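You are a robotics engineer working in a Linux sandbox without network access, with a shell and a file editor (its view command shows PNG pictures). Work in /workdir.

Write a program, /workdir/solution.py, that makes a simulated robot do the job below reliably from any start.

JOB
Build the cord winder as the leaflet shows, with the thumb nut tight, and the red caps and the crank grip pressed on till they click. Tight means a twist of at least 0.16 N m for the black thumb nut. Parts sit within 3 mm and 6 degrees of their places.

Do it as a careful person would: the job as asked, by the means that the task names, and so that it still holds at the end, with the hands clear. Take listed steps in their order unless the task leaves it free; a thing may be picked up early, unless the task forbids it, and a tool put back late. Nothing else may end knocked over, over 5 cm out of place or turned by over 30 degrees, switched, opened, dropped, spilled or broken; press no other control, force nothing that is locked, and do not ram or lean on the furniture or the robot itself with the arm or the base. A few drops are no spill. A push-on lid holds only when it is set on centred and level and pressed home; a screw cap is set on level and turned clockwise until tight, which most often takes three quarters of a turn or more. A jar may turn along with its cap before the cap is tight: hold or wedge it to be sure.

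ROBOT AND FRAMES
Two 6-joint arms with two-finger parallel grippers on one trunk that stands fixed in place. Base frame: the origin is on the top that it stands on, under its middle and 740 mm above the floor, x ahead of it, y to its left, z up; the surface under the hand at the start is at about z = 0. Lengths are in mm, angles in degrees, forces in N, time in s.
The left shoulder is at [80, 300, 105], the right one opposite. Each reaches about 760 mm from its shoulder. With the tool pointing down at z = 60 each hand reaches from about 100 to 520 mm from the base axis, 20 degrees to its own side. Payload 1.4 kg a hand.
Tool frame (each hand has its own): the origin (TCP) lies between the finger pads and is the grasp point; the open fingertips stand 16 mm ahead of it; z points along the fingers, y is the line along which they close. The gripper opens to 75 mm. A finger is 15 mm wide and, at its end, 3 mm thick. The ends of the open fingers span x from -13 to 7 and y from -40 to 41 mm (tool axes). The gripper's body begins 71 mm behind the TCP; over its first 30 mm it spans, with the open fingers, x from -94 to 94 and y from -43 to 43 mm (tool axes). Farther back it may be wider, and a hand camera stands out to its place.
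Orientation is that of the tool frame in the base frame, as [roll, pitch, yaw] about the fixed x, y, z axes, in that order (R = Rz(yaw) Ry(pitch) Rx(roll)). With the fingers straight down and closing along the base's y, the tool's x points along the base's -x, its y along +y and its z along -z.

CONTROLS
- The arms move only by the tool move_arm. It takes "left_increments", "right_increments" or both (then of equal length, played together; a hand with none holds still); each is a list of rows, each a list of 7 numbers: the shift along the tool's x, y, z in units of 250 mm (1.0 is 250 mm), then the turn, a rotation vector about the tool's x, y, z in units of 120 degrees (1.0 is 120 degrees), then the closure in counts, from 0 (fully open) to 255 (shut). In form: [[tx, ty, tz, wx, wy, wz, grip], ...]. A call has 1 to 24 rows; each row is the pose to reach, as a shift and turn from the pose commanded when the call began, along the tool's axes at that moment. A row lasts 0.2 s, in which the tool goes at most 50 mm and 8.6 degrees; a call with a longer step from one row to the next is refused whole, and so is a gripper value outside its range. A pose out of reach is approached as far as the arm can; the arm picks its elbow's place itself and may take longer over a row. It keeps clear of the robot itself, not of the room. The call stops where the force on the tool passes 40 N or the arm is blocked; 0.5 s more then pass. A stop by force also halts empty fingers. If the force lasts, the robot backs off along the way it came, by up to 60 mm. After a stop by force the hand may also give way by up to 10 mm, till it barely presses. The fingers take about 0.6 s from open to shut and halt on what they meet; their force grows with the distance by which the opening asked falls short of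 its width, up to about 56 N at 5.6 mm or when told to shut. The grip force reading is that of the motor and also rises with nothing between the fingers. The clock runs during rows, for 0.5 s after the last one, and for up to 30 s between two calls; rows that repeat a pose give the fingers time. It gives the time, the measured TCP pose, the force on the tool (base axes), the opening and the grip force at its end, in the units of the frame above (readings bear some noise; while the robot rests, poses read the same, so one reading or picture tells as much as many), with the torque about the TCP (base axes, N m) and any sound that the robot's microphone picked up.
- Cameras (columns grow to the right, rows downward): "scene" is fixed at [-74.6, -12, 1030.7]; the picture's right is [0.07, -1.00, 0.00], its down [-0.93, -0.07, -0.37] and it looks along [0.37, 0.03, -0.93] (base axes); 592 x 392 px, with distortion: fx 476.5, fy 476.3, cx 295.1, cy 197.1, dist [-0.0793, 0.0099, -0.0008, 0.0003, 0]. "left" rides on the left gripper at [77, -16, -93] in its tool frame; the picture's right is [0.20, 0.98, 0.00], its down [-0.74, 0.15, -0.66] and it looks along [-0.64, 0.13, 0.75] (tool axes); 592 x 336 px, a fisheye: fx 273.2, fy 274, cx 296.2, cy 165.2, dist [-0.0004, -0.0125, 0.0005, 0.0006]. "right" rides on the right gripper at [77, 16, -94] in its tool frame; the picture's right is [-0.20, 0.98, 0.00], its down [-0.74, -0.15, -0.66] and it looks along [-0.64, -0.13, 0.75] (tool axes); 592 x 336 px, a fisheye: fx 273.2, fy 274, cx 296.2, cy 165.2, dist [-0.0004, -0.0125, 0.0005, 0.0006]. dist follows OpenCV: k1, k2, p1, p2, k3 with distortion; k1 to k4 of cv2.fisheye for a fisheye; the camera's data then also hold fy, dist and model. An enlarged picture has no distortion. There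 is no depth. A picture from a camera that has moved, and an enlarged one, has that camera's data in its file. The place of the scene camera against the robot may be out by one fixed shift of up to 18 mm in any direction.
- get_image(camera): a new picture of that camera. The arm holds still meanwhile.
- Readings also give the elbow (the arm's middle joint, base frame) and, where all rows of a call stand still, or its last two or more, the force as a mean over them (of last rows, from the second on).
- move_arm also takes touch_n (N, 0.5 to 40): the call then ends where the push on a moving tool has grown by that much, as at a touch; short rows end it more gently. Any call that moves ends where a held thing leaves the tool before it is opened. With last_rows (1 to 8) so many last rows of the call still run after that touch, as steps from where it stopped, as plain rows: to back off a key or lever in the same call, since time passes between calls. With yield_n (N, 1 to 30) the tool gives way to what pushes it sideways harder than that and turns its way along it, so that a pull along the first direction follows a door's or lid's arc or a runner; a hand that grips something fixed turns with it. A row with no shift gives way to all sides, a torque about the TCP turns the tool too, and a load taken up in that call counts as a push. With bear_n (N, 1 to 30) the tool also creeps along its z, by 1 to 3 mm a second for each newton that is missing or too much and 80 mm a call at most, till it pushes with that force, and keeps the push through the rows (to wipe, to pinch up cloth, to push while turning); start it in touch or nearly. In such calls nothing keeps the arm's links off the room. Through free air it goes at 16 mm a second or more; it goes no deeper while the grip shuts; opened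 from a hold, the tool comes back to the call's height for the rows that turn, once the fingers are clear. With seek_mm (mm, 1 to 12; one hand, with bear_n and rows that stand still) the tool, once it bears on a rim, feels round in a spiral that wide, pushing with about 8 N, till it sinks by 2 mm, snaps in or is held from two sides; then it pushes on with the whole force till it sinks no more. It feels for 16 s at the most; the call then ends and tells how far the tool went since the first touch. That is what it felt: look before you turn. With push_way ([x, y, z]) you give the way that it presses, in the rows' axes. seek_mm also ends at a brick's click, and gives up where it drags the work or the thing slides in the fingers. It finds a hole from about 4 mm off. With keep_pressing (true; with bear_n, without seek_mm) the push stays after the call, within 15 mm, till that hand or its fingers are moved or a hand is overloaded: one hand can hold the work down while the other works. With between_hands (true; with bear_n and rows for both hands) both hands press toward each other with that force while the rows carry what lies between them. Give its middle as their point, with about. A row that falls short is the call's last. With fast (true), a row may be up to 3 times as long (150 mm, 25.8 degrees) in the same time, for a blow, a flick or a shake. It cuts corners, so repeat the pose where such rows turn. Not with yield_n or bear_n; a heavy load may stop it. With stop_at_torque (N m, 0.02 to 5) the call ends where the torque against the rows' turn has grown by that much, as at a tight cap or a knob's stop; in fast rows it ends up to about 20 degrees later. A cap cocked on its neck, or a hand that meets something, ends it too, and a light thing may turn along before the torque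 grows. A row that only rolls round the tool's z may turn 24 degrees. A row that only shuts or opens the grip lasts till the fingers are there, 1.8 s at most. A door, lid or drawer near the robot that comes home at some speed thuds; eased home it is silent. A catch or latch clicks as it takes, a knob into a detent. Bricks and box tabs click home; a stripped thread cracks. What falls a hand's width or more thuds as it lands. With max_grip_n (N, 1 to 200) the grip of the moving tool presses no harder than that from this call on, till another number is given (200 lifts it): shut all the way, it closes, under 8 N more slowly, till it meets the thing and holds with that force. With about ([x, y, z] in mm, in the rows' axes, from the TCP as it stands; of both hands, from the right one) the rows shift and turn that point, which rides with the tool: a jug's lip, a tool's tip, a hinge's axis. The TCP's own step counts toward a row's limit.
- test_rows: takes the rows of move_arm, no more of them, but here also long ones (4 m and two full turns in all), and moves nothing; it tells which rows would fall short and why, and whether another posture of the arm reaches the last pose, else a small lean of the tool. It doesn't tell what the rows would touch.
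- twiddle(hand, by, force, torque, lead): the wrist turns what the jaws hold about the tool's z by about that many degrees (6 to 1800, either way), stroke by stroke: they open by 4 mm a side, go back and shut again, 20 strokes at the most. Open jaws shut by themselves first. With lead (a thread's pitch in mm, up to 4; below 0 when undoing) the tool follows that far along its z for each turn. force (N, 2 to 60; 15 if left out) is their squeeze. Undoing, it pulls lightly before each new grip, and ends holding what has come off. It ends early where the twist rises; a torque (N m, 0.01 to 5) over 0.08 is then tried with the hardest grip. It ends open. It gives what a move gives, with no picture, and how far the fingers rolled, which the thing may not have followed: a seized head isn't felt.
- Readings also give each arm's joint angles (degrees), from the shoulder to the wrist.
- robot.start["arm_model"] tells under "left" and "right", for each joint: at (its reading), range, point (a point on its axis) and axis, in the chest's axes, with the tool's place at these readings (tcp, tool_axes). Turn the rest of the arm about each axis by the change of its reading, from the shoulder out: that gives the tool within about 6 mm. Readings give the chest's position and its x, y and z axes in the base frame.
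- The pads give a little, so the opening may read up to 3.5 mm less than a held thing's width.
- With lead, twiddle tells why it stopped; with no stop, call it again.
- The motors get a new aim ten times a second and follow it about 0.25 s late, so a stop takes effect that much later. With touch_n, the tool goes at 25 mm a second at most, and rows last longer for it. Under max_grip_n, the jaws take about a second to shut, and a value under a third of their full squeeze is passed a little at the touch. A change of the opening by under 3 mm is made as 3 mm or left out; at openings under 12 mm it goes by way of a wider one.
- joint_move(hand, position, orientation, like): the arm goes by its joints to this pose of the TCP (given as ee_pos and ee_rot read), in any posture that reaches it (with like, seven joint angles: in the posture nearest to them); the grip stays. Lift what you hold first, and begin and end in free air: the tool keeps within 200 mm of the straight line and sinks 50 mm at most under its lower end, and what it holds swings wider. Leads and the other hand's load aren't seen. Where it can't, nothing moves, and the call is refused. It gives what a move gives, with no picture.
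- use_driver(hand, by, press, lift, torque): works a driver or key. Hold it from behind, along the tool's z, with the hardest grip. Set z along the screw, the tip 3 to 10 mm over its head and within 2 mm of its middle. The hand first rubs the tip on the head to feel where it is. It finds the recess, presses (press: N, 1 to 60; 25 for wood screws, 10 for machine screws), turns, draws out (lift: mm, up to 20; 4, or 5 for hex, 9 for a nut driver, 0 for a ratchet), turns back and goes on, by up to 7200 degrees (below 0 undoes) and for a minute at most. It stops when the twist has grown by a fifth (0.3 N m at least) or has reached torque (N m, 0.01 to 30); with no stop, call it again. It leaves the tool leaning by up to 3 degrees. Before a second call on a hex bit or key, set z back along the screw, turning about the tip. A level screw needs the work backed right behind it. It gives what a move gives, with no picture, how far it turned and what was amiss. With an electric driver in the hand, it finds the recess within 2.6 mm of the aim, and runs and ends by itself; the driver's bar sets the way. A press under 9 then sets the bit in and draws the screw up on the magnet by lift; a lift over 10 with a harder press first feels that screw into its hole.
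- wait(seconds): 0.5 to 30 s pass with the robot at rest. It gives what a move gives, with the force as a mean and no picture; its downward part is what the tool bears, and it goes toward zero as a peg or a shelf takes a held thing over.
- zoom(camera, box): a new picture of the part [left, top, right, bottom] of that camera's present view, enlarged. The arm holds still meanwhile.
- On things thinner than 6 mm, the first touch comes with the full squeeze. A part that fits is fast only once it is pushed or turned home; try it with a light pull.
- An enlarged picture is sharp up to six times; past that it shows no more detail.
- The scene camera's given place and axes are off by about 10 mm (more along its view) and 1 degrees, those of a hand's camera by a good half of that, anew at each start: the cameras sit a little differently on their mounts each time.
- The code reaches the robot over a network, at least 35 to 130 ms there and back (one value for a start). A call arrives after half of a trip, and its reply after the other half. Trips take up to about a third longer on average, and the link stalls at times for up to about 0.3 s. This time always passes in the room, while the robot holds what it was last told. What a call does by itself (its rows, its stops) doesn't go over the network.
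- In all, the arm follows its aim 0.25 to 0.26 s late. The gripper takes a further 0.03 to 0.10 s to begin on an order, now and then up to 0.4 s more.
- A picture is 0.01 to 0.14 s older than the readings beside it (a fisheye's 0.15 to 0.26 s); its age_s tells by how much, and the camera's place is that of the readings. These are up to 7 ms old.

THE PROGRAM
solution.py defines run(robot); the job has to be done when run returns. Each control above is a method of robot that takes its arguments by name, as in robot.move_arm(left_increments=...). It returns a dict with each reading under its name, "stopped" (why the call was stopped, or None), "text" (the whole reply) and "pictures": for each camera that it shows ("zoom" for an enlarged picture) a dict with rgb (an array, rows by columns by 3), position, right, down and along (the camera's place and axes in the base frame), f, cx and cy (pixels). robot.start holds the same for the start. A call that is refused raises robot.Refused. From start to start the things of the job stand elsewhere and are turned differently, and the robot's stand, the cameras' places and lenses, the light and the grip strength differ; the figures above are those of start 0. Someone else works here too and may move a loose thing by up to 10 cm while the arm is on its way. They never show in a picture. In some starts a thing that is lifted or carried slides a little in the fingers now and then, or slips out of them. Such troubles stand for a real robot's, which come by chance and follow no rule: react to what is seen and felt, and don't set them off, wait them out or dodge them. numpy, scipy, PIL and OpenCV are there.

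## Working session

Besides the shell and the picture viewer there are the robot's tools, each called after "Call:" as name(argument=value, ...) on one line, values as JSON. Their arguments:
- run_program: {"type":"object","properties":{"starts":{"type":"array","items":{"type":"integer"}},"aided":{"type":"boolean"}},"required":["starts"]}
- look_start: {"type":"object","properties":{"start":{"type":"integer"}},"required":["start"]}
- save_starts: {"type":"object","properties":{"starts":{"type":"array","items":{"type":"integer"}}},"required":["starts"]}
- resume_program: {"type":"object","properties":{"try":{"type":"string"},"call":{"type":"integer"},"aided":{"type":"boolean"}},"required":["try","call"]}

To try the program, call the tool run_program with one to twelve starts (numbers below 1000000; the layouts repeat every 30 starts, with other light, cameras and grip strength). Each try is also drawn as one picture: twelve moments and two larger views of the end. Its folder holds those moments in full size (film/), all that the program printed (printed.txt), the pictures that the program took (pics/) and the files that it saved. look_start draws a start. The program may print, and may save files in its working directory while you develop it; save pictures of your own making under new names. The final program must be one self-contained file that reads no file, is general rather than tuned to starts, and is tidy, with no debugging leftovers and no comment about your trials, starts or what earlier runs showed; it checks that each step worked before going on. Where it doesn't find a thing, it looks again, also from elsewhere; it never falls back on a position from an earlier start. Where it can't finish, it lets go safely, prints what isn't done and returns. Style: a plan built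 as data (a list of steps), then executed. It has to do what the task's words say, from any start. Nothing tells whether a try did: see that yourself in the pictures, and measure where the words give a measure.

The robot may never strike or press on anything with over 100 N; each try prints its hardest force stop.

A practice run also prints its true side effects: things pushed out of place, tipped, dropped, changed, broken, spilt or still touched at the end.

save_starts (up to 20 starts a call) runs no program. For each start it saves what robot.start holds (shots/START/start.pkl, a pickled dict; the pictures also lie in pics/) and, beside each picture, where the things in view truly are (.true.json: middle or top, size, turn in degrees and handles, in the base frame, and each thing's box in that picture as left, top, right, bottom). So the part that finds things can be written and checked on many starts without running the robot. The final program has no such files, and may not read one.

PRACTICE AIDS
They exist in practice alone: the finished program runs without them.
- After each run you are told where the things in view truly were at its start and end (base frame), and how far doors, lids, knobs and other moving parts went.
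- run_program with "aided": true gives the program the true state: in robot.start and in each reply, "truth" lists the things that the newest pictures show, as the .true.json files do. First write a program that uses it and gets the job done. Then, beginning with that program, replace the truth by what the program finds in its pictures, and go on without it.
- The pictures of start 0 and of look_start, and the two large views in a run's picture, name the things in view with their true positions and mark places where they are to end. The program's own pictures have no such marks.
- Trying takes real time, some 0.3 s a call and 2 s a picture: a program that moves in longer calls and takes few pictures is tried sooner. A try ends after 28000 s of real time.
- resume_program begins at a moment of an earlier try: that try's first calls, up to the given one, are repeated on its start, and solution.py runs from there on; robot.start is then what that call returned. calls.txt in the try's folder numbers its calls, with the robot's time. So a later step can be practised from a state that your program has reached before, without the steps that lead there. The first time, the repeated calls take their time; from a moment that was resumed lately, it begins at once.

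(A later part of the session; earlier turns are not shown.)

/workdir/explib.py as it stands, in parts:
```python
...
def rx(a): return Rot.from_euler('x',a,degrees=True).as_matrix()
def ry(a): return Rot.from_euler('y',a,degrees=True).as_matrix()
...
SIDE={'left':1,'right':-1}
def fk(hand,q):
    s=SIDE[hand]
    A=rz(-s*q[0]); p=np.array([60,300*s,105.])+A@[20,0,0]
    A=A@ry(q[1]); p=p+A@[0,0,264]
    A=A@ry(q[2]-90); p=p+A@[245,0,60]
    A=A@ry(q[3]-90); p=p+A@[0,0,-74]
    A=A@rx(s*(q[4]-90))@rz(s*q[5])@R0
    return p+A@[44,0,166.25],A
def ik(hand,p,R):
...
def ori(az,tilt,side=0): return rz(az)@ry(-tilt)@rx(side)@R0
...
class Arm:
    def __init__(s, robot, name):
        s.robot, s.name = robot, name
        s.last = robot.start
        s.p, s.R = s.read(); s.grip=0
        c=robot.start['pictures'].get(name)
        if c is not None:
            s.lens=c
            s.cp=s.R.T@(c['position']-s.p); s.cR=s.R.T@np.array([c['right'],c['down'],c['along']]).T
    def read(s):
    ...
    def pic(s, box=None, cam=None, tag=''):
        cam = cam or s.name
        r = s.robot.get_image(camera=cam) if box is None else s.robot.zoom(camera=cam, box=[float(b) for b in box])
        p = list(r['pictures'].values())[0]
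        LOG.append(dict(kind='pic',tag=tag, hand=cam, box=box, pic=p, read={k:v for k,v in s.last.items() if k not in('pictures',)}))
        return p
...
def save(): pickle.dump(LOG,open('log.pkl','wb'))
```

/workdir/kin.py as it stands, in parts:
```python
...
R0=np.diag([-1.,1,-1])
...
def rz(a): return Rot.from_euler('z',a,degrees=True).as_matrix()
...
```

View /workdir/tmp/a.png

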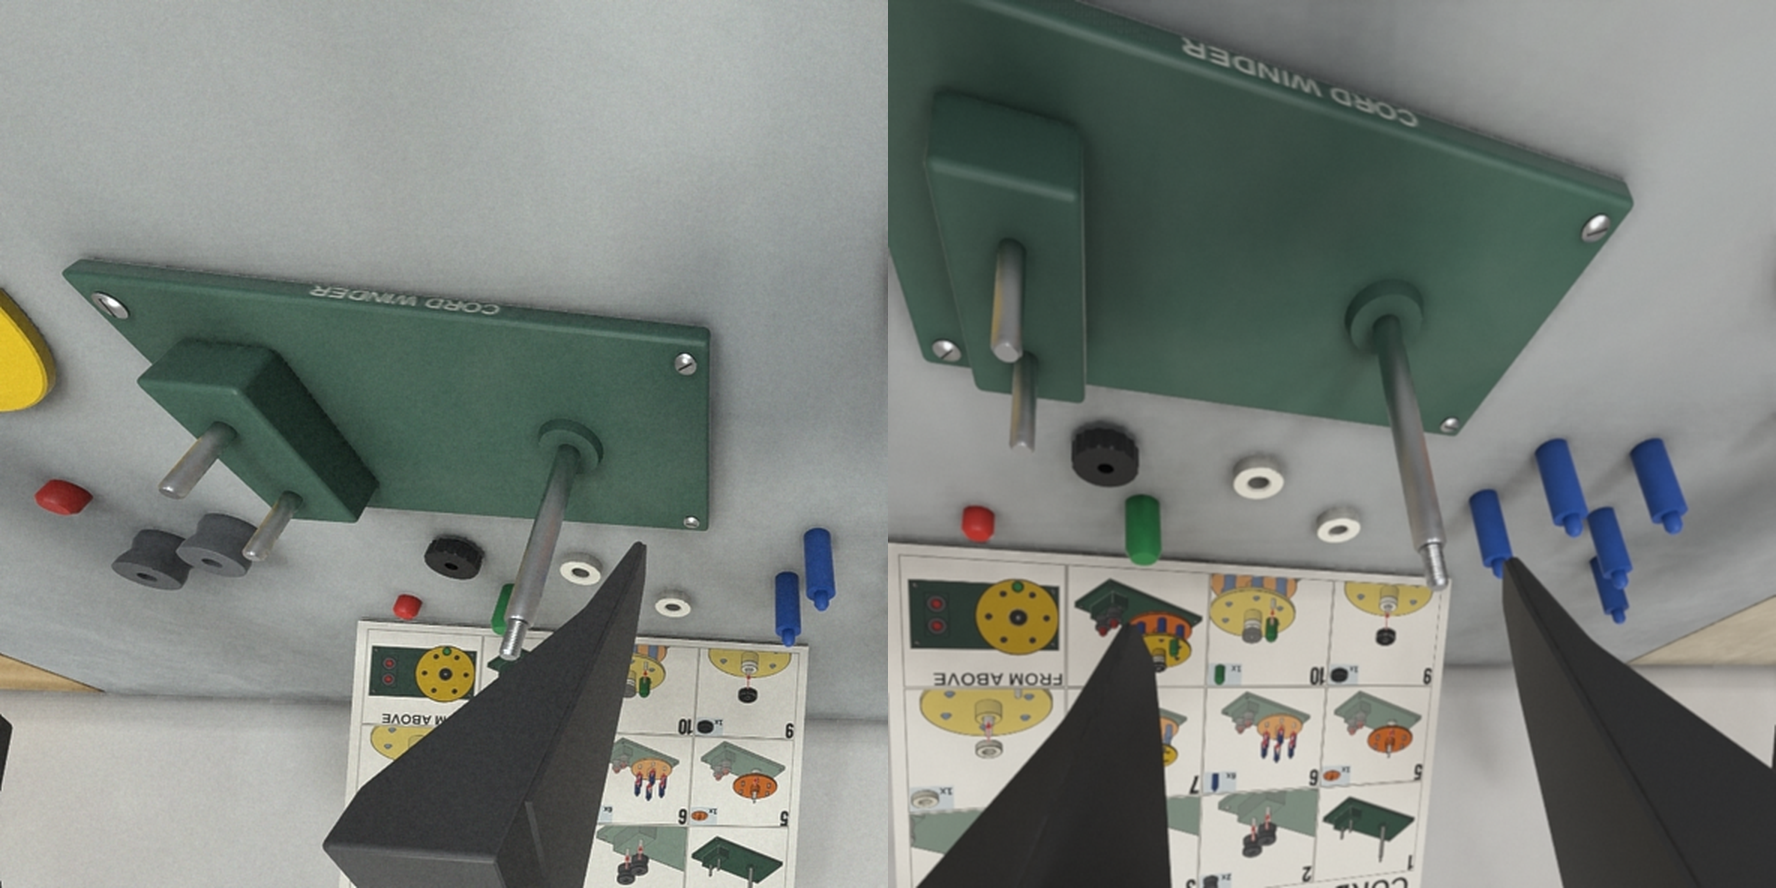

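```bash
cd /workdir; cat > vis0.py <<'EOF'
import numpy as np, cv2, pickle
from scipy.spatial import ConvexHull
from scipy.spatial.transform import Rotation as Rot
from kin import *
np.set_printoptions(precision=2,suppress=True,linewidth=200)
def rv(w): return Rot.from_rotvec(w).as_matrix()
def lathe(profile,at=(0,0),n=40):
    a=np.arange(n)*2*np.pi/n
    return np.vstack([np.c_[at[0]+r*np.cos(a),at[1]+r*np.sin(a),np.full(n,z)] for r,z in profile])
def rbox(lo,hi,r):
    d=[np.array(v,float) for v in [(1,0,0),(0,1,0),(0,0,1),(1,1,0),(1,0,1),(0,1,1),(1,1,1),(1,.41,0),(.41,1,0),(1,0,.41),(.41,0,1),(0,1,.41),(0,.41,1)]]
    d=np.array([v/np.linalg.norm(v) for v in d]); lo,hi=np.array(lo,float),np.array(hi,float)
    return np.vstack([(lo+hi)/2+np.array(s)*((hi-lo)/2-r+d*r) for s in [(a,b,c) for a in(-1,1) for b in(-1,1) for c in(-1,1)]])
class Solid:
    def __init__(s,v,col,use=True,crease=False):
        s.v=np.array(v,float); s.col=col; s.use=use; s.crease=crease
        h=ConvexHull(s.v); s.eq=h.equations
        f=np.repeat(np.arange(len(h.simplices)),3); k=np.tile([0,1,2],len(h.simplices)); g=h.neighbors.ravel()
        a,b=h.simplices[f,(k+1)%3],h.simplices[f,(k+2)%3]
        dot=np.sum(s.eq[f,:3]*s.eq[g,:3],1); m=(f<g)&(dot<1-1e-9)
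        s.e=np.c_[a,b][m]; s.ef=np.c_[f,g][m]; s.sharp=dot[m]<0.8
        s.pl=s.eq[np.unique(np.round(s.eq,5),axis=0,return_index=True)[1]]
        s.c=s.v.mean(0); s.rad=np.linalg.norm(s.v-s.c,axis=1).max()
    def enter(s,o,D):
        t=np.full(len(D),np.inf); w=s.c-o; b=D@w
        near=np.flatnonzero(w@w-b*b<s.rad**2)
        if len(near):
            den=D[near]@s.pl[:,:3].T; num=-(s.pl[:,:3]@o+s.pl[:,3]); den[np.abs(den)<1e-9]=1e-9
            tt=num/den; ti=np.where(den<0,tt,-np.inf).max(1); to=np.where(den>0,tt,np.inf).min(1)
            t[near]=np.where((ti<to)&(to>0),ti,np.inf)
        return t
class Body:
    def __init__(s,solids,p=(0,0,0),R=np.eye(3)): s.solids,s.p,s.R=solids,np.array(p,float),np.array(R)
class View:
    def __init__(s,pic):
        s.rgb=pic['rgb']; s.f,s.cx,s.cy=pic['f'],pic['cx'],pic['cy']
        s.p=np.array(pic['position'],float); s.R=Rot.from_matrix(np.array([pic['right'],pic['down'],pic['along']]).T).as_matrix()
        s.p0,s.R0=s.p.copy(),s.R.copy()
        s.img=cv2.GaussianBlur(s.rgb.astype(np.float32),(0,0),0.7)
    def proj(s,X):
        Y=(np.atleast_2d(X)-s.p)@s.R; z=np.maximum(Y[:,2],1e-3)
        return np.c_[s.f*Y[:,0]/z+s.cx,s.f*Y[:,1]/z+s.cy]
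    def rays(s,U):
        U=np.atleast_2d(U); D=np.c_[(U[:,0]-s.cx)/s.f,(U[:,1]-s.cy)/s.f,np.ones(len(U))]@s.R.T
        return D/np.linalg.norm(D,axis=1)[:,None]
def cast(view,bodies,U):
    D=view.rays(U); best=np.full(len(D),np.inf); who=np.full(len(D),-1); k=0
    for b in bodies:
        o=(view.p-b.p)@b.R; Db=D@b.R
        for s in b.solids:
            t=s.enter(o,Db); m=t<best; best[m]=t[m]; who[m]=k; k+=1
    return best,who
def samples(view,bodies,gap=5):
    out=[]; k=-1; H,W=view.rgb.shape[:2]; cols=[]
    for bi,b in enumerate(bodies):
        o=(view.p-b.p)@b.R
        for si,s in enumerate(b.solids):
            k+=1; cols.append(s.col)
            if not s.use: continue
            fr=s.eq[:,:3]@o+s.eq[:,3]>0; fa,fb=fr[s.ef[:,0]],fr[s.ef[:,1]]
            m=(fa!=fb)|(fa&fb&s.sharp&s.crease); e=s.e[m]; cr=(fa&fb)[m]
            A,B=s.v[e[:,0]],s.v[e[:,1]]
            ln=view.f*np.linalg.norm(np.cross(A-o,B-o),axis=1)/np.linalg.norm(A-o,axis=1)/np.linalg.norm(B-o,axis=1)
            cum=np.r_[0,np.cumsum(ln)]; at=np.arange(gap/2,cum[-1],gap)
            if not len(at): continue
            j=np.searchsorted(cum,at)-1; t=(at-cum[j])/ln[j]
            X=A[j]+(B[j]-A[j])*t[:,None]
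            n=np.cross(A[j]-o,B[j]-o); n*=np.sign(np.sum(n*(X-s.c),1))[:,None]
            n=(n@b.R.T@view.R)[:,:2]; n/=np.linalg.norm(n,axis=1)[:,None]+1e-12
            out.append(np.c_[X@b.R.T+b.p,n,np.full(len(X),bi),np.full(len(X),si),np.full(len(X),k),e[j],t,cr[j]])
    S=np.vstack(out); U=view.proj(S[:,:3])
    m=(U[:,0]>6)&(U[:,0]<W-7)&(U[:,1]>6)&(U[:,1]<H-7)&(((S[:,:3]-view.p)@view.R)[:,2]>10); S,U=S[m],U[m]
    dist=np.linalg.norm(S[:,:3]-view.p,axis=1)
    ti,wi=cast(view,bodies,U-S[:,3:5]*1.0); to,wo=cast(view,bodies,U+S[:,3:5]*1.5)
    cols=np.array(cols+['none'])
    m=(wi==S[:,7])&((S[:,11]>0)|((to>dist-1.0)|(cols[wo]!=cols[wi])&(to>dist-8)))
    S=S[m]
    return dict(X=S[:,:3],n=S[:,3:5],U=U[m],body=S[:,5].astype(int),solid=S[:,6].astype(int),e=S[:,8:10].astype(int),t=S[:,10],crease=S[:,11]>0,cin=cols[wi[m]],cout=cols[wo[m]],gapz=(to-dist)[m])
def profiles(img,U,n,w,along=(-1.5,0,1.5)):
    s=np.arange(-w,w+.01,.5); T=np.c_[-n[:,1],n[:,0]]; acc=0
    for a in along:
        P=(U+T*a)[:,None,:]+n[:,None,:]*s[None,:,None]
        acc=acc+cv2.remap(img,P[...,0].astype(np.float32),P[...,1].astype(np.float32),cv2.INTER_LINEAR,borderMode=cv2.BORDER_REPLICATE)
    return s,acc/len(along)
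def peak(s,g,sig):
    sc=g*np.exp(-.5*(s/sig)**2); ism=np.zeros_like(g,bool); ism[:,1:-1]=(g[:,1:-1]>=g[:,:-2])&(g[:,1:-1]>g[:,2:])
    j=np.clip(np.argmax(np.where(ism,sc,-1),1),1,len(s)-2); i=np.arange(len(g))
    a,b,c=g[i,j-1],g[i,j],g[i,j+1]
    return s[j]+.25*(a-c)/np.minimum(a-2*b+c,-1e-6)*ism[i,j], b*ism[i,j]
def jac(view,X,n):
    Y=(X-view.p)@view.R
    g=view.f/Y[:,2:]*np.c_[n,-(n[:,0]*Y[:,0]+n[:,1]*Y[:,1])/Y[:,2]]
    return g@view.R.T
def draw(view,S,d=None,scale=2,w=None):
    im=cv2.resize(view.rgb,None,fx=scale,fy=scale,interpolation=cv2.INTER_CUBIC).copy()
    for k,u in enumerate(S['U']):
        cv2.circle(im,tuple(np.round(((u+.5)*scale-.5)*16).astype(int)),16,(255,0,255) if w is None or w[k]>0.2 else (0,255,255),-1,cv2.LINE_AA,4)
    return im
EOF
cat > cal1.py <<'EOF'
from vis0 import *
from PIL import Image
import sys
G=dict(lx=65,ly=132,h=12,r=1.5,sy=56,sx=0,bh=17,br=15,sr=6,sh=122,tr=4,th=140,ky=-88,kx=42,kw=21,kh=42,kr=2,py=-88,px=22,pr=4,ph=82,cx=55,cy=122,cr=4.5,ch=2.5)
def verts(g):
    V=[(rbox([-g['lx'],-g['ly'],0],[g['lx'],g['ly'],g['h']],g['r']),'base'),
       (rbox([-g['kx'],g['ky']-g['kw'],5],[g['kx'],g['ky']+g['kw'],g['kh']],g['kr']),'base'),
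       (lathe([(g['br'],8),(g['br'],g['bh'])],(g['sx'],g['sy'])),'base'),
       (lathe([(g['sr'],10),(g['sr'],g['sh']-1),(g['sr']-.7,g['sh'])],(g['sx'],g['sy'])),'steel'),
       (lathe([(g['tr'],110),(g['tr'],g['th']-1),(g['tr']-.7,g['th'])],(g['sx'],g['sy'])),'steel')]
    V+=[(lathe([(g['pr'],35),(g['pr'],g['ph']-1),(g['pr']-.7,g['ph'])],(s*g['px'],g['py'])),'steel') for s in(-1,1)]
    V+=[(lathe([(g['cr'],g['h']),(g['cr']*.9,g['h']+g['ch']*.45),(g['cr']*.5,g['h']+g['ch']*.9)],(a*g['cx'],b*g['cy']),16),'screw') for a in(-1,1) for b in(-1,1)]
    return V
def base(g,p=(0,0,0),R=np.eye(3)): return Body([Solid(v,c) for v,c in verts(g)],p,R)
def green(view):
    im=view.img; lg=np.log(im+4); ch=lg[...,1]-lg[...,0]
    lum=im.mean(2); m=(lum>90)&(lum<220)
    return ch-np.median(ch[m])
def measure(view,S,w,coarse):
    if coarse:
        s,P=profiles(np.clip(view.gr,0.05,.35),S['U'],S['n'],w); g=-(np.roll(P,-2,1)-np.roll(P,2,1)); g[:,:2]=0; g[:,-2:]=0
        d,a=peak(s,g,w); return d,(a>.06)&(S['cin']=='base')&(S['cout']=='none')
    s,P=profiles(view.img,S['U'],S['n'],w+1); g=np.linalg.norm(P[:,2:]-P[:,:-2],axis=2)
    d,a=peak(s[1:-1],g,w*.7); return d,(a>7)&(S['cin']!=S['cout'])
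def fitcam(view,B,sched):
    for w,coarse in sched:
        S=samples(view,[B]); d,ok=measure(view,S,w,coarse)
        g=jac(view,S['X'],S['n']); J=-np.c_[g,np.cross(S['X']-view.p,g)]
        x=np.zeros(6); Pr=np.diag([1/15**2]*3+[1/.1**2]*3)*(w*w if coarse else 1)
        for c in (w,w*.7,w*.5,w*.4):
            r=d-J@x; wt=ok*np.clip(1-(r/c)**2,0,1)**2
            x=np.linalg.solve(J.T@(J*wt[:,None])+Pr,J.T@(wt*d))
        view.p=view.p+x[:3]; view.R=rv(x[3:])@view.R
    return S,r,wt
def coarse(view,B):
    m=((view.gr>.2)&(view.gr<.8)&(view.img[...,2]<view.img[...,1]*1.15)).astype(np.float32)[::4,::4]
    M=np.zeros((148+60,148+60),np.uint8)
    for s in B.solids[:2]:
        cv2.fillConvexPoly(M,cv2.convexHull((view.proj(s.v@B.R.T+B.p)/4+30).astype(np.int32)),1)
    r=cv2.matchTemplate(M.astype(np.float32),m-.35,cv2.TM_CCORR); j,i=np.unravel_index(r.argmax(),r.shape)
    u=view.proj(B.p)[0]; a=view.rays(u)[0]; b=view.rays(u+4*np.array([30-i,30-j]))[0]
    view.R=rv(np.cross(b,a))@view.R
if __name__=='__main__':
    out={}
    for run,p,yaw in (('004_start0',(305,-74,0),0.4),('004_start7',(float(sys.argv[1]),float(sys.argv[2]),0),float(sys.argv[3]))):
        B=base(G,p,rz(yaw)); ims=[]; out[run]=[]
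        for e in pickle.load(open(f'runs/{run}/log.pkl','rb')):
            if e['kind']!='pic' or e['tag']!='base': continue
            v=View(e['pic']); v.gr=green(v); coarse(v,B)
            S,r,wt=fitcam(v,B,[(40,1),(30,1),(20,1),(14,1),(10,1),(6,1),(4,1),(3,0),(2,0),(2,0)])
            print(run[-1],e['hand'][0],v.p-v.p0,Rot.from_matrix(v.R@v.R0.T).as_rotvec(degrees=True),'%d %.2f'%(len(r),wt.mean()),end=' | ' if len(ims)%2==0 else '\n')
            ims.append(cv2.resize(draw(v,S,scale=1,w=wt),(400,400),interpolation=cv2.INTER_AREA)); out[run].append((e,v.p,v.R,wt.mean()))
        Image.fromarray(np.vstack([np.hstack(ims[k:k+16:4]) for k in (0,14,28)])).save(f'tmp/c{run[-1]}.png')
        out[run]=(out[run],B.p,B.R)
    pickle.dump(out,open('tmp/cal1.pkl','wb'))
EOF
python3 cal1.py 300 -20 0
```

```text
0 l [-36.73 -16.21   0.85] [3.15 3.45 4.13] 238 0.56 | 0 l [-37.13 -10.11  -2.09] [3.36 2.36 4.13] 298 0.47
0 l [-10.7  -13.3   32.92] [5.85 6.26 1.83] 113 0.37 | 0 l [-36.66 -14.81  -0.15] [3.53 2.12 4.08] 270 0.51
0 l [-35.51 -14.27   1.45] [4.47 1.23 4.14] 285 0.46 | 0 l [-17.96 -21.03   4.94] [3.04 5.23 3.64] 146 0.44
0 l [-30.36 -17.09   3.15] [2.64 3.17 4.11] 161 0.45 | 0 l [-28.44 -22.55  15.31] [3.65 4.87 4.23] 131 0.45
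0 l [-17.83 -19.72  -0.92] [3.57 2.06 4.02] 228 0.48 | 0 l [-31.1   -4.77  -2.05] [3.67 1.8  3.09] 240 0.34
0 l [-34.81 -17.07  -0.66] [3.17 1.99 3.78] 248 0.47 | 0 l [-35.28 -18.08  -1.16] [3.3  2.55 3.83] 262 0.58
0 l [-40.02 -10.77  -1.13] [3.65 2.28 4.05] 227 0.54 | 0 l [-13.4  -16.68  -4.29] [3.15 1.36 3.69] 275 0.56
0 l [-30.08 -20.37  -0.64] [2.68 4.04 3.93] 156 0.46 | 0 l [-17.28 -18.39   6.3 ] [2.64 7.33 3.76] 123 0.38
0 l [-32.76 -15.56  -0.43] [3.22 1.92 3.99] 235 0.39 | 0 l [-31.03 -18.1   -1.41] [2.03 5.02 3.88] 134 0.42
0 l [-40.12 -10.22   1.17] [3.99 2.84 4.01] 216 0.62 | 0 l [-37.43 -19.76   7.88] [2.75 4.62 3.8 ] 194 0.38
0 l [-22.77 -11.13   3.62] [3.61 2.64 2.86] 239 0.27 | 0 l [-38.4  -21.23   0.79] [2.28 3.97 3.6 ] 169 0.53
0 r [-25.38 -21.64  -5.33] [-1.55 -1.86  0.67] 204 0.43 | 0 r [-15.19 -15.71  -1.15] [-2.05 -0.15  1.14] 314 0.35
0 r [-21.74 -19.42  -2.4 ] [-1.52 -1.51  1.02] 300 0.36 | 0 r [-25.41 -18.37  -6.78] [-1.37 -1.8   0.61] 222 0.39
0 r [-40.58  -1.04  -8.33] [-3.7  -2.81  1.85] 319 0.35 | 0 r [ -8.97 -15.86   5.27] [-2.55  2.14  1.78] 108 0.45
0 r [-21.48 -14.46   1.04] [-2.25 -1.3   0.69] 314 0.39 | 0 r [-26.5  -16.73  -2.35] [-2.02 -2.01  1.51] 285 0.50
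0 r [-22.49 -13.98  -0.86] [-1.66 -2.13  1.07] 234 0.45 | 0 r [-17.32 -14.5    2.12] [-2.21 -0.67  1.24] 279 0.34
0 r [-20.73 -13.8   -0.05] [-2.03 -1.52  1.07] 283 0.34 | 0 r [-28.74  -7.33   2.08] [-3.81 -2.42  1.29] 311 0.22
0 r [-24.24 -13.28  -3.58] [-2.32 -1.4   1.08] 315 0.46 | 0 r [-25.29 -17.89  -1.75] [-2.05 -1.82  1.53] 174 0.61
0 r [-22.   -15.32   0.73] [-2.18 -1.28  0.75] 322 0.39 | 0 r [-24.66 -13.76  -0.37] [-2.7  -1.41  0.83] 274 0.39
0 r [-26.02 -19.77   0.81] [-2.18 -1.77  0.97] 259 0.50 | 0 r [-31.81 -14.38  -4.34] [-1.62 -3.47  1.05] 271 0.32
0 r [-23.45 -16.56  -1.11] [-1.92 -2.12  1.58] 295 0.44 | 0 r [-23.52 -15.37   6.68] [-2.96 -1.58  1.02] 289 0.38
0 r [-23.23 -17.35  -1.71] [-1.86 -1.88  1.21] 288 0.36 | 0 r [-18.9  -17.51  -1.48] [-2.01 -0.69  1.14] 300 0.28
7 l [-3.    0.95  0.21] [12.53  4.19 -0.51] 271 0.15 | 7 l [ -4.28  20.36 -11.4 ] [ 1.74  3.76 -0.66] 296 0.32
7 l [4.49 3.49 5.86] [ 5.73  3.51 -4.15] 127 0.30 | 7 l [-21.8   34.23  -7.31] [ 2.22 -0.9  -0.64] 283 0.51
7 l [-21.27  34.27  -9.89] [ 1.98 -0.46 -0.87] 302 0.36 | 7 l [-9.93 16.81 11.73] [ 6.88  1.58 -1.53] 156 0.36
7 l [-18.69  17.46  16.24] [8.31 1.36 0.81] 166 0.26 | 7 l [-12.6    6.89  -1.79] [7.49 2.02 0.94] 144 0.25
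7 l [-13.51  44.03  -5.94] [ 2.72  0.76 -0.74] 238 0.41 | 7 l [-21.24  34.88 -10.48] [ 1.48 -1.02 -1.3 ] 252 0.27
7 l [-17.4   36.56  -6.57] [ 2.11  0.1  -1.  ] 262 0.38 | 7 l [-21.33  30.8  -10.5 ] [ 1.82 -0.55 -0.94] 276 0.58
7 l [-28.3   26.52 -10.43] [ 1.6  -0.63 -0.74] 247 0.58 | 7 l [-5.74 19.8  10.69] [6.36 3.53 1.04] 301 0.27
7 l [10.81  9.56  9.04] [ 7.5   4.44 -3.59] 159 0.28 | 7 l [-11.76  10.31   6.45] [ 5.97  1.4  -1.6 ] 137 0.40
7 l [-16.63  15.69  11.3 ] [ 7.32  0.76 -0.41] 248 0.28 | 7 l [-1.63  4.19  8.05] [ 6.82  2.99 -2.88] 142 0.33
7 l [-10.26  19.21  34.62] [10.17  2.99 -0.53] 230 0.23 | 7 l [-20.43  27.23  -3.32] [ 1.77  0.41 -0.79] 198 0.54
7 l [-13.84  38.72   9.92] [ 3.74  1.73 -1.21] 242 0.22 | 7 l [-11.07  12.37   7.36] [ 4.62  1.38 -2.22] 168 0.30
7 r [-25.35  24.4    6.93] [0.99 0.89 0.14] 199 0.31 | 7 r [-11.67  39.38  13.17] [-1.56  2.48  0.28] 298 0.32
7 r [-19.68  17.9   11.54] [1.71 0.15 2.48] 306 0.26 | 7 r [-18.17  36.87   8.23] [-1.67  2.05  0.04] 215 0.30
7 r [-39.74  18.82   6.47] [ 1.11 -2.24  0.52] 311 0.37 | 7 r [-0.15 37.26 20.34] [-1.18  4.96  0.88] 106 0.43
7 r [-33.22  40.33  10.21] [-0.79 -1.76 -0.11] 308 0.39 | 7 r [-3.98  3.61 10.73] [6.92 4.72 1.38] 253 0.27
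7 r [-4.93 35.07 23.8 ] [-1.17  3.62 -0.02] 223 0.38 | 7 r [-21.58  37.47  16.25] [-1.88  0.79  0.24] 268 0.36
7 r [ 8.01 20.83 22.61] [-1.93  7.18  0.22] 286 0.29 | 7 r [-36.71  32.39   2.26] [ 0.16 -3.15  1.43] 310 0.28
7 r [ 3.   -3.85 -1.9 ] [11.74  4.9   4.47] 289 0.18 | 7 r [-9.39 38.01 26.04] [-1.21  3.17  0.27] 220 0.38
7 r [-33.83  36.51   7.37] [-0.15 -2.07  0.23] 300 0.38 | 7 r [-4.85 -0.8   5.24] [11.89  3.44  6.8 ] 226 0.16
7 r [-18.91  30.43  27.8 ] [-0.93  2.61  0.12] 238 0.31 | 7 r [-36.64  32.27   2.79] [ 0.48 -3.22  1.23] 258 0.30
7 r [-22.85  32.46  17.82] [-1.65  0.65  0.39] 280 0.36 | 7 r [-20.16  19.14  24.47] [1.17 1.36 1.98] 283 0.22
7 r [-8.45 37.34 22.44] [-1.3   3.76  0.29] 265 0.37 | 7 r [-28.51  37.19  10.73] [-1.67 -0.6   0.19] 296 0.32
```

View /workdir/tmp/c0.png

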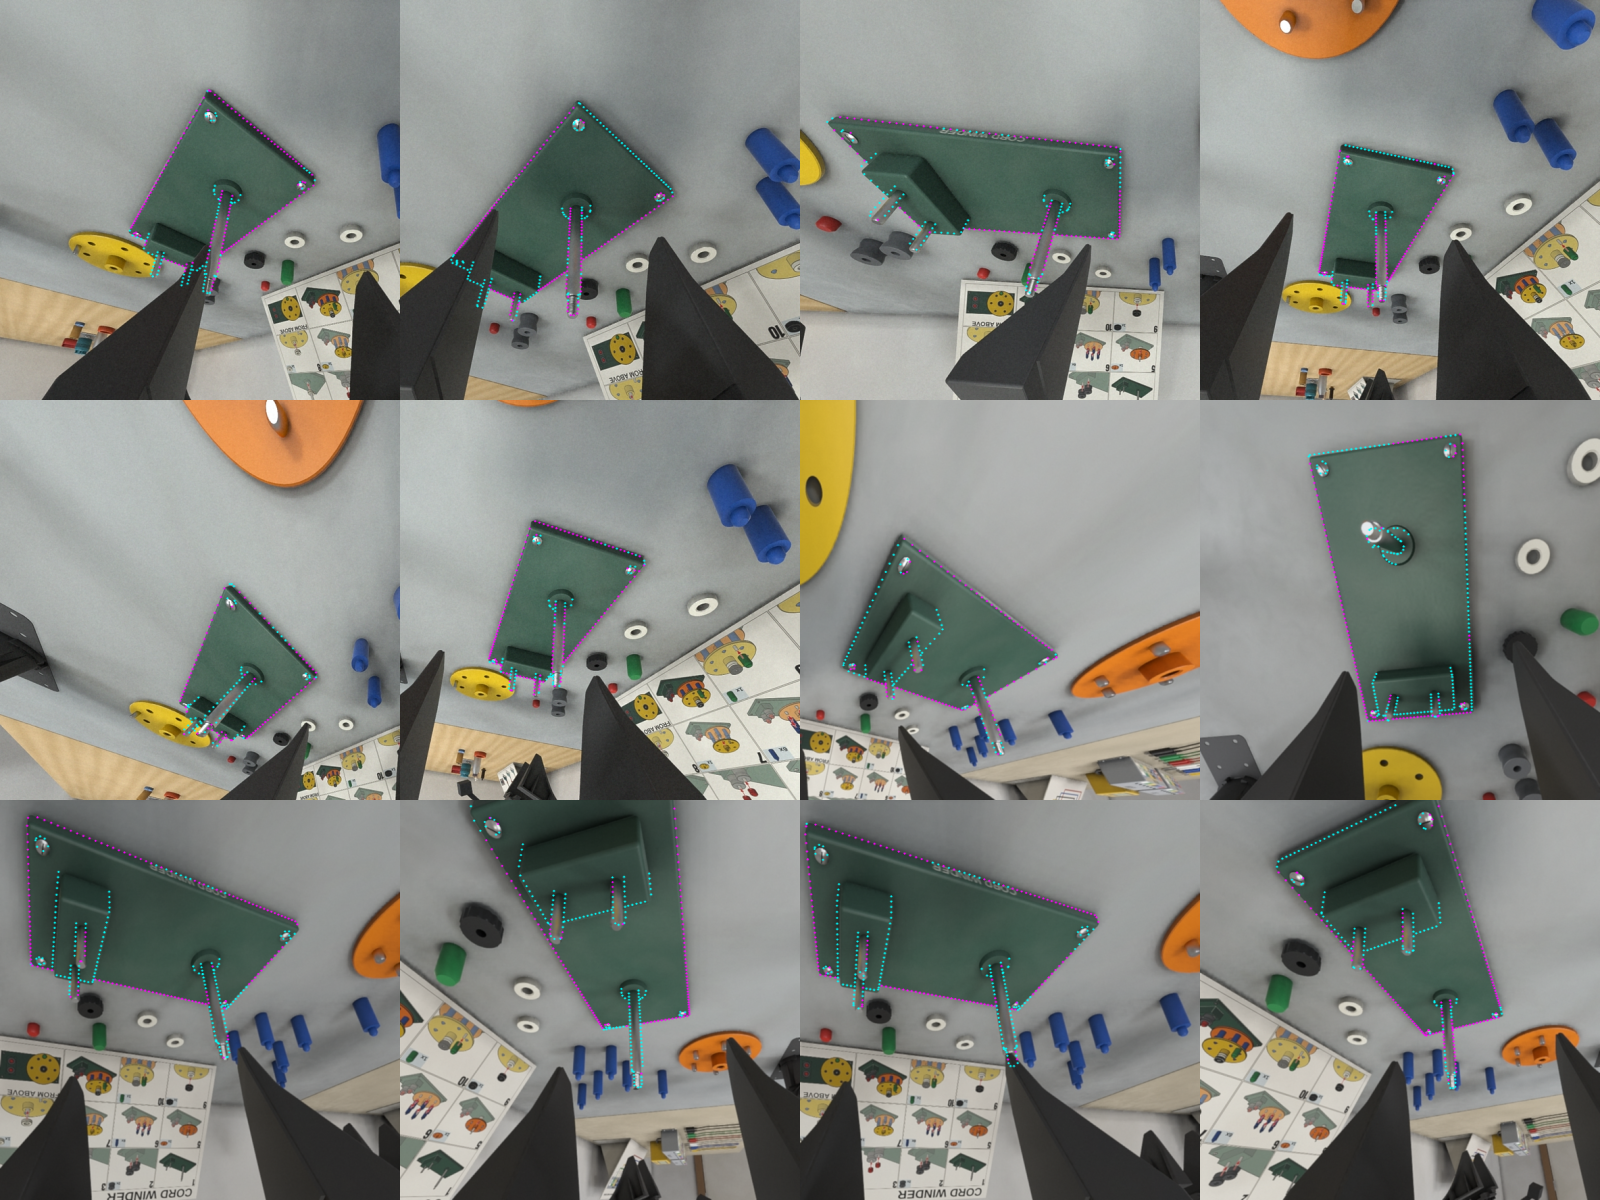

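```bash
cd /workdir; cat > cal2.py <<'EOF'
from cal1 import *
runs=(('004_start0',(330,-58,0),-2),('004_start7',(320,-55,0),0))
VS=[]
for run,p,yaw in runs:
    B=base(G,p,rz(yaw))
    for e in pickle.load(open(f'runs/{run}/log.pkl','rb')):
        if e['kind']!='pic' or e['tag']!='base': continue
        v=View(e['pic']); v.gr=green(v); coarse(v,B)
        S,r,wt=fitcam(v,B,[(40,1),(30,1),(20,1),(14,1),(10,1),(6,1),(4,1),(3,0),(2,0),(2,0)])
        v.run,v.e=run,e; v.q=wt.mean()
        v.p=(v.p-B.p)@B.R; v.R=B.R.T@v.R
        VS.append(v)
g=dict(G); keys=[k for k in g if k not in('ly','sx')]
for it,w in enumerate([6,6,5,4,4,3,3,2.5,2,2,2,1.5,1.5,1.5]):
    B=base(g); V0=verts(g)
    dV=[[(a[0]-b[0])/.01 for a,b in zip(verts({**g,k:g[k]+.01}),V0)] for k in keys]
    H=np.eye(len(keys))*1.; bb=np.zeros(len(keys)); keep=[]
    for v in VS:
        S=samples(v,[B],3); d,ok=measure(v,S,w,0)
        gr=jac(v,S['X'],S['n']); Jc=-np.c_[gr,np.cross(S['X']-v.p,gr)]
        Jg=np.zeros((len(d),len(keys)))
        for si in np.unique(S['solid']):
            m=S['solid']==si; e=S['e'][m]; t=S['t'][m][:,None]
            for k in range(len(keys)):
                Jg[m,k]=np.sum(gr[m]*(dV[k][si][e[:,0]]*(1-t)+dV[k][si][e[:,1]]*t),1)
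        wt=ok*np.clip(1-(d/w)**2,0,1)**2; v.q=wt.mean(); v.S,v.wt,v.d=S,wt,d
        A=np.linalg.inv(Jc.T@(Jc*wt[:,None])+np.diag([1/15**2]*3+[1/.1**2]*3)); C=Jc.T@(Jg*wt[:,None]); bc=Jc.T@(wt*d)
        keep.append((A,C,bc))
        if v.q>.35: H+=Jg.T@(Jg*wt[:,None])-C.T@A@C; bb+=Jg.T@(wt*d)-C.T@A@bc
    x=np.linalg.solve(H,bb)
    for k,dx in zip(keys,x): g[k]+=dx
    for v,(A,C,bc) in zip(VS,keep):
        y=A@(bc-C@x); v.p=v.p+y[:3]; v.R=rv(y[3:])@v.R
    if it in(4,9):
        B=base(g)
        for v in VS:
            if v.q<.5: fitcam(v,B,[(14,1),(10,1),(6,1),(4,1),(5,0),(4,0),(3,0),(2,0)])
    if it%4==1: print(w,np.mean([v.q for v in VS]),{k:round(float(x),2) for k,x in g.items()})
print(np.array([v.q for v in VS]))
pickle.dump((g,[(v.run,v.e,v.p,v.R,v.q) for v in VS]),open('tmp/cal2.pkl','wb'))
Image.fromarray(np.hstack([draw(v,v.S,scale=1.5,w=v.wt) for v in (VS[8],VS[68])])).save('tmp/a.png')
EOF
time python3 cal2.py
```

```text
6 0.7553066812896397 {'lx': 65.29, 'ly': 132.0, 'h': 13.39, 'r': 2.86, 'sy': 55.4, 'sx': 0.0, 'bh': 17.0, 'br': 15.0, 'sr': 5.96, 'sh': 125.64, 'tr': 3.29, 'th': 141.61, 'ky': -86.87, 'kx': 42.41, 'kw': 20.26, 'kh': 45.44, 'kr': 2.67, 'py': -87.23, 'px': 21.53, 'pr': 3.67, 'ph': 84.56, 'cx': 54.96, 'cy': 121.41, 'cr': 4.51, 'ch': -0.48}
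3 0.7343733571602331 {'lx': 65.47, 'ly': 132.0, 'h': 13.93, 'r': 2.4, 'sy': 55.54, 'sx': 0.0, 'bh': 17.0, 'br': 15.0, 'sr': 5.99, 'sh': 128.01, 'tr': 3.28, 'th': 142.67, 'ky': -87.03, 'kx': 42.51, 'kw': 20.29, 'kh': 46.34, 'kr': 2.83, 'py': -87.1, 'px': 21.47, 'pr': 3.82, 'ph': 86.93, 'cx': 54.96, 'cy': 121.41, 'cr': 4.51, 'ch': -0.48}
2 0.6976997594283373 {'lx': 65.56, 'ly': 132.0, 'h': 14.17, 'r': 2.52, 'sy': 55.58, 'sx': 0.0, 'bh': 17.0, 'br': 15.0, 'sr': 6.03, 'sh': 128.81, 'tr': 3.53, 'th': 142.73, 'ky': -86.97, 'kx': 42.53, 'kw': 20.29, 'kh': 46.61, 'kr': 3.0, 'py': -86.99, 'px': 21.41, 'pr': 3.96, 'ph': 87.62, 'cx': 54.96, 'cy': 121.41, 'cr': 4.51, 'ch': -0.48}
1.5 0.6644232368472779 {'lx': 65.57, 'ly': 132.0, 'h': 14.24, 'r': 2.49, 'sy': 55.82, 'sx': 0.0, 'bh': 17.0, 'br': 15.0, 'sr': 6.04, 'sh': 129.09, 'tr': 3.73, 'th': 142.85, 'ky': -86.74, 'kx': 42.48, 'kw': 20.24, 'kh': 46.74, 'kr': 2.95, 'py': -86.72, 'px': 21.37, 'pr': 4.03, 'ph': 87.75, 'cx': 54.96, 'cy': 121.41, 'cr': 4.51, 'ch': -0.48}
[0.67 0.72 0.73 0.5  0.6  0.83 0.6  0.77 0.8  0.57 0.62 0.72 0.81 0.8  0.8  0.81 0.63 0.81 0.79 0.59 0.7  0.64 0.57 0.56 0.72 0.61 0.57 0.74 0.69 0.55 0.67 0.64 0.66 0.65 0.73 0.69 0.67 0.68 0.51
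 0.68 0.6  0.56 0.58 0.55 0.71 0.71 0.61 0.56 0.66 0.82 0.63 0.65 0.7  0.6  0.7  0.71 0.81 0.79 0.75 0.69 0.69 0.62 0.78 0.69 0.65 0.53 0.57 0.52 0.73 0.64 0.6  0.75 0.7  0.5  0.69 0.63 0.67 0.63
 0.76 0.69 0.69 0.68 0.55 0.7  0.59 0.59 0.6  0.54]
real	0m14.213s
user	0m13.832s
sys	0m0.580s
```

View /workdir/tmp/a.png

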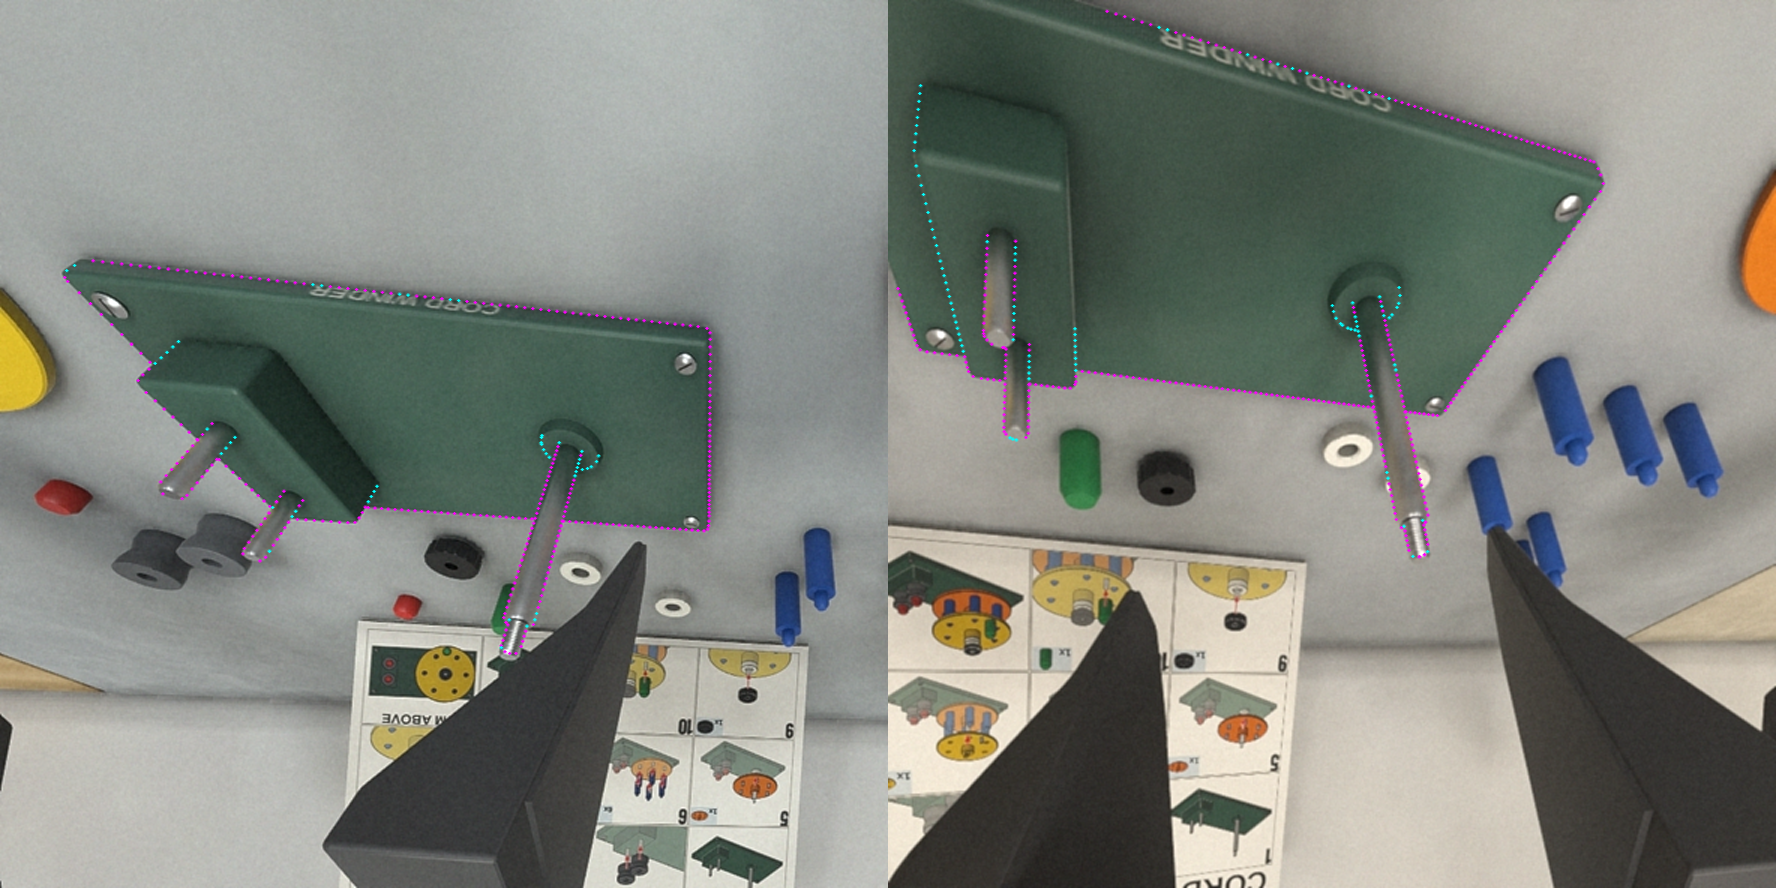

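```bash
cd /workdir; cat > cal3.py <<'EOF'
from vis0 import *
from scipy.optimize import least_squares
import sys
g,VS=pickle.load(open('tmp/cal2.pkl','rb'))
sc=131/132
def R_of(r): return Rot.from_euler('xyz',r,degrees=True).as_matrix()
def frames(hand,q):
    s=SIDE[hand]; F=[]
    A=np.eye(3); p=np.array([60,300*s,105.]); F.append((p,-s*A[:,2]))
    A=rz(-s*q[0]); p=p+A@[20,0,0]; F.append((p,A[:,1]))
    A=A@ry(q[1]); p=p+A@[0,0,264]; F.append((p,A[:,1]))
    A=A@ry(q[2]-90); p=p+A@[245,0,60]; F.append((p,A[:,1]))
    A=A@ry(q[3]-90); p=p+A@[0,0,-74]; F.append((p,s*A[:,0]))
    A=A@rx(s*(q[4]-90)); F.append((p,s*A[:,2]))
    A=A@rz(s*q[5])@R0
    return F,p+A@[44,0,166.25],A
def grav(hand,q):
    F,p,A=frames(hand,q)
    M=[(1.5,(F[1][0]+F[2][0])/2,2),(1.0,(F[2][0]+F[3][0])/2,3),(.45,F[3][0]*.3+.7*F[4][0],4),(1.0,F[4][0]+A@[0,0,60],6)]
    return np.array([sum(np.cross(c-F[j][0],[0,0,-m*9.81e-3])@F[j][1] for m,c,k in M if j<k) for j in range(6)])
for run in ('004_start0','004_start7'):
  log=pickle.load(open(f'runs/{run}/log.pkl','rb'))
  D=[]
  for h in('left','right'):
    es=[v for v in VS if v[0]==run and v[1]['hand']==h]; prev=None
    for _,e,p,R,ql in es:
        r=e['read']; tp,tR=np.array(r[h+'_ee_pos']),R_of(r[h+'_ee_rot']); v=View(e['pic'])
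        if prev is None:
            cp,cR=tR.T@(v.p-tp),tR.T@v.R; prev=ik(h,[400,300*SIDE[h],170],ori(0,25))
        q=ik(h,tp,v.R@cR.T); D.append((h,q,np.sign(q-prev),grav(h,q),cp,cR,p*sc,R)); prev=q
  for mode in ('off','off+sag','off+back','off+sag+back','off+sag+back+gain'):
    def res(x,raw=False):
        Rb=rz(x[2]); pb=np.r_[x[:2],0]; out=[]
        for h,q,sg,gr,cp,cR,p,R in D:
            y=x[3:33] if h=='left' else x[33:63]
            qq=q+y[:6]+('sag' in mode)*y[12:18]*gr+('back' in mode)*y[18:24]*sg+('gain' in mode)*y[24:30]*(q-[30,10,90,60,90,0])/50
            tp,tR=fk(h,qq); c=tp+tR@(cp+y[6:9]); C=tR@rv(np.radians(y[9:12]))@cR
            out.append(np.r_[c-(pb+Rb@p),Rot.from_matrix(C@(Rb@R).T).as_rotvec(degrees=True)])
        out=np.array(out)
        if raw: return out
        return np.r_[(out/[.7,.7,.7,.15,.15,.15]).ravel(),x[3:]/np.tile([3]*6+[4]*3+[.6]*3+[1]*18,2)]
    r=least_squares(res,np.r_[330,-58,0,np.zeros(60)],loss='soft_l1'); o=res(r.x,True)
    print(run,mode,'base',r.x[:3],'rms',o[:22].std(0),o[22:].std(0))
    if mode in('off','off+sag+back'):
      for y in (r.x[3:33],r.x[33:]): print('    ',y[:6],y[6:12],y[12:18],y[18:24])
EOF
time python3 cal3.py
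```

```text
004_start0 off base [334.02 -56.17   1.22] rms [1.25 1.15 4.77 0.55 0.57 0.21] [1.2  1.49 2.37 0.29 0.23 0.21]
     [-1.01  1.24 -1.26  3.83  1.54  3.47] [-3.96 -4.52  4.18 -0.72  0.27  0.07] [ 0. -0.  0. -0. -0.  0.] [-0. -0. -0.  0.  0.  0.]
     [ 1.84  0.59 -0.89  0.02  2.79 -1.11] [-1.64 -2.09  3.4   0.15 -0.05  0.04] [0. 0. 0. 0. 0. 0.] [0. 0. 0. 0. 0. 0.]
004_start0 off+sag base [334.38 -56.18   1.22] rms [1.31 1.35 4.56 0.45 0.47 0.21] [1.12 1.49 2.34 0.28 0.21 0.21]
004_start0 off+back base [335.54 -56.24   1.25] rms [1.15 1.21 4.8  0.5  0.55 0.17] [1.22 1.36 2.32 0.29 0.2  0.18]
004_start0 off+sag+back base [335.56 -56.1    1.22] rms [1.26 1.36 4.51 0.42 0.47 0.17] [1.11 1.36 2.32 0.28 0.2  0.17]
     [-1.19  1.76 -0.01  3.25  1.51  3.27] [-3.9  -4.47  5.73 -0.72  0.21  0.07] [-0.   -0.02 -0.4   2.62  0.18  0.  ] [-0.1  -0.16 -0.11 -0.06  0.04 -0.  ]
     [ 1.75  0.85 -2.47 -0.02  2.86 -1.21] [-1.14 -2.18  4.71  0.03 -0.05  0.04] [-0.    0.01  0.19  0.58 -0.02 -0.  ] [-0.14 -0.04 -0.03  0.01 -0.01 -0.11]
004_start0 off+sag+back+gain base [335.9  -56.81   1.18] rms [1.24 1.26 4.43 0.43 0.48 0.16] [0.89 1.36 2.42 0.28 0.19 0.17]
004_start7 off base [337.8  -56.42   0.9 ] rms [1.17 1.12 4.79 0.51 0.57 0.17] [1.16 1.37 2.25 0.25 0.22 0.18]
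     [-0.52  1.17 -2.27  2.47  0.99 -0.99] [-11.44   3.    17.57  -0.69   0.05  -0.05] [ 0.  0.  0.  0. -0.  0.] [-0.  0.  0.  0. -0.  0.]
     [ 1.56  0.67 -1.33 -0.33  2.82 -0.31] [-1.54 -0.46 -5.98 -0.18 -0.24  0.  ] [0. 0. 0. 0. 0. 0.] [0. 0. 0. 0. 0. 0.]
004_start7 off+sag base [338.06 -56.85   0.82] rms [1.27 1.22 4.61 0.43 0.47 0.17] [1.06 1.36 2.24 0.24 0.21 0.18]
004_start7 off+back base [339.05 -57.07   0.83] rms [1.09 1.14 4.84 0.47 0.52 0.15] [1.21 1.23 2.23 0.24 0.21 0.16]
004_start7 off+sag+back base [339.03 -57.02   0.8 ] rms [1.18 1.17 4.63 0.41 0.45 0.14] [1.05 1.23 2.21 0.24 0.21 0.16]
     [-0.6   1.61 -2.21  1.97  0.96 -1.18] [-11.5    3.05  18.11  -0.66   0.09  -0.04] [ 0.   -0.01 -0.11  1.56 -0.56 -0.  ] [-0.09 -0.15 -0.08 -0.06 -0.04 -0.05]
     [ 1.41  0.53 -3.31 -0.27  2.83 -0.38] [-1.27 -0.59 -5.03 -0.24 -0.25  0.01] [-0.    0.07  0.31  0.34 -0.13  0.  ] [-0.11 -0.03  0.01 -0.   -0.07 -0.1 ]
004_start7 off+sag+back+gain base [339.02 -57.15   0.8 ] rms [1.07 1.16 4.54 0.4  0.43 0.14] [0.91 1.23 2.27 0.24 0.21 0.15]
real	0m55.669s
user	1m13.910s
sys	0m0.176s
```

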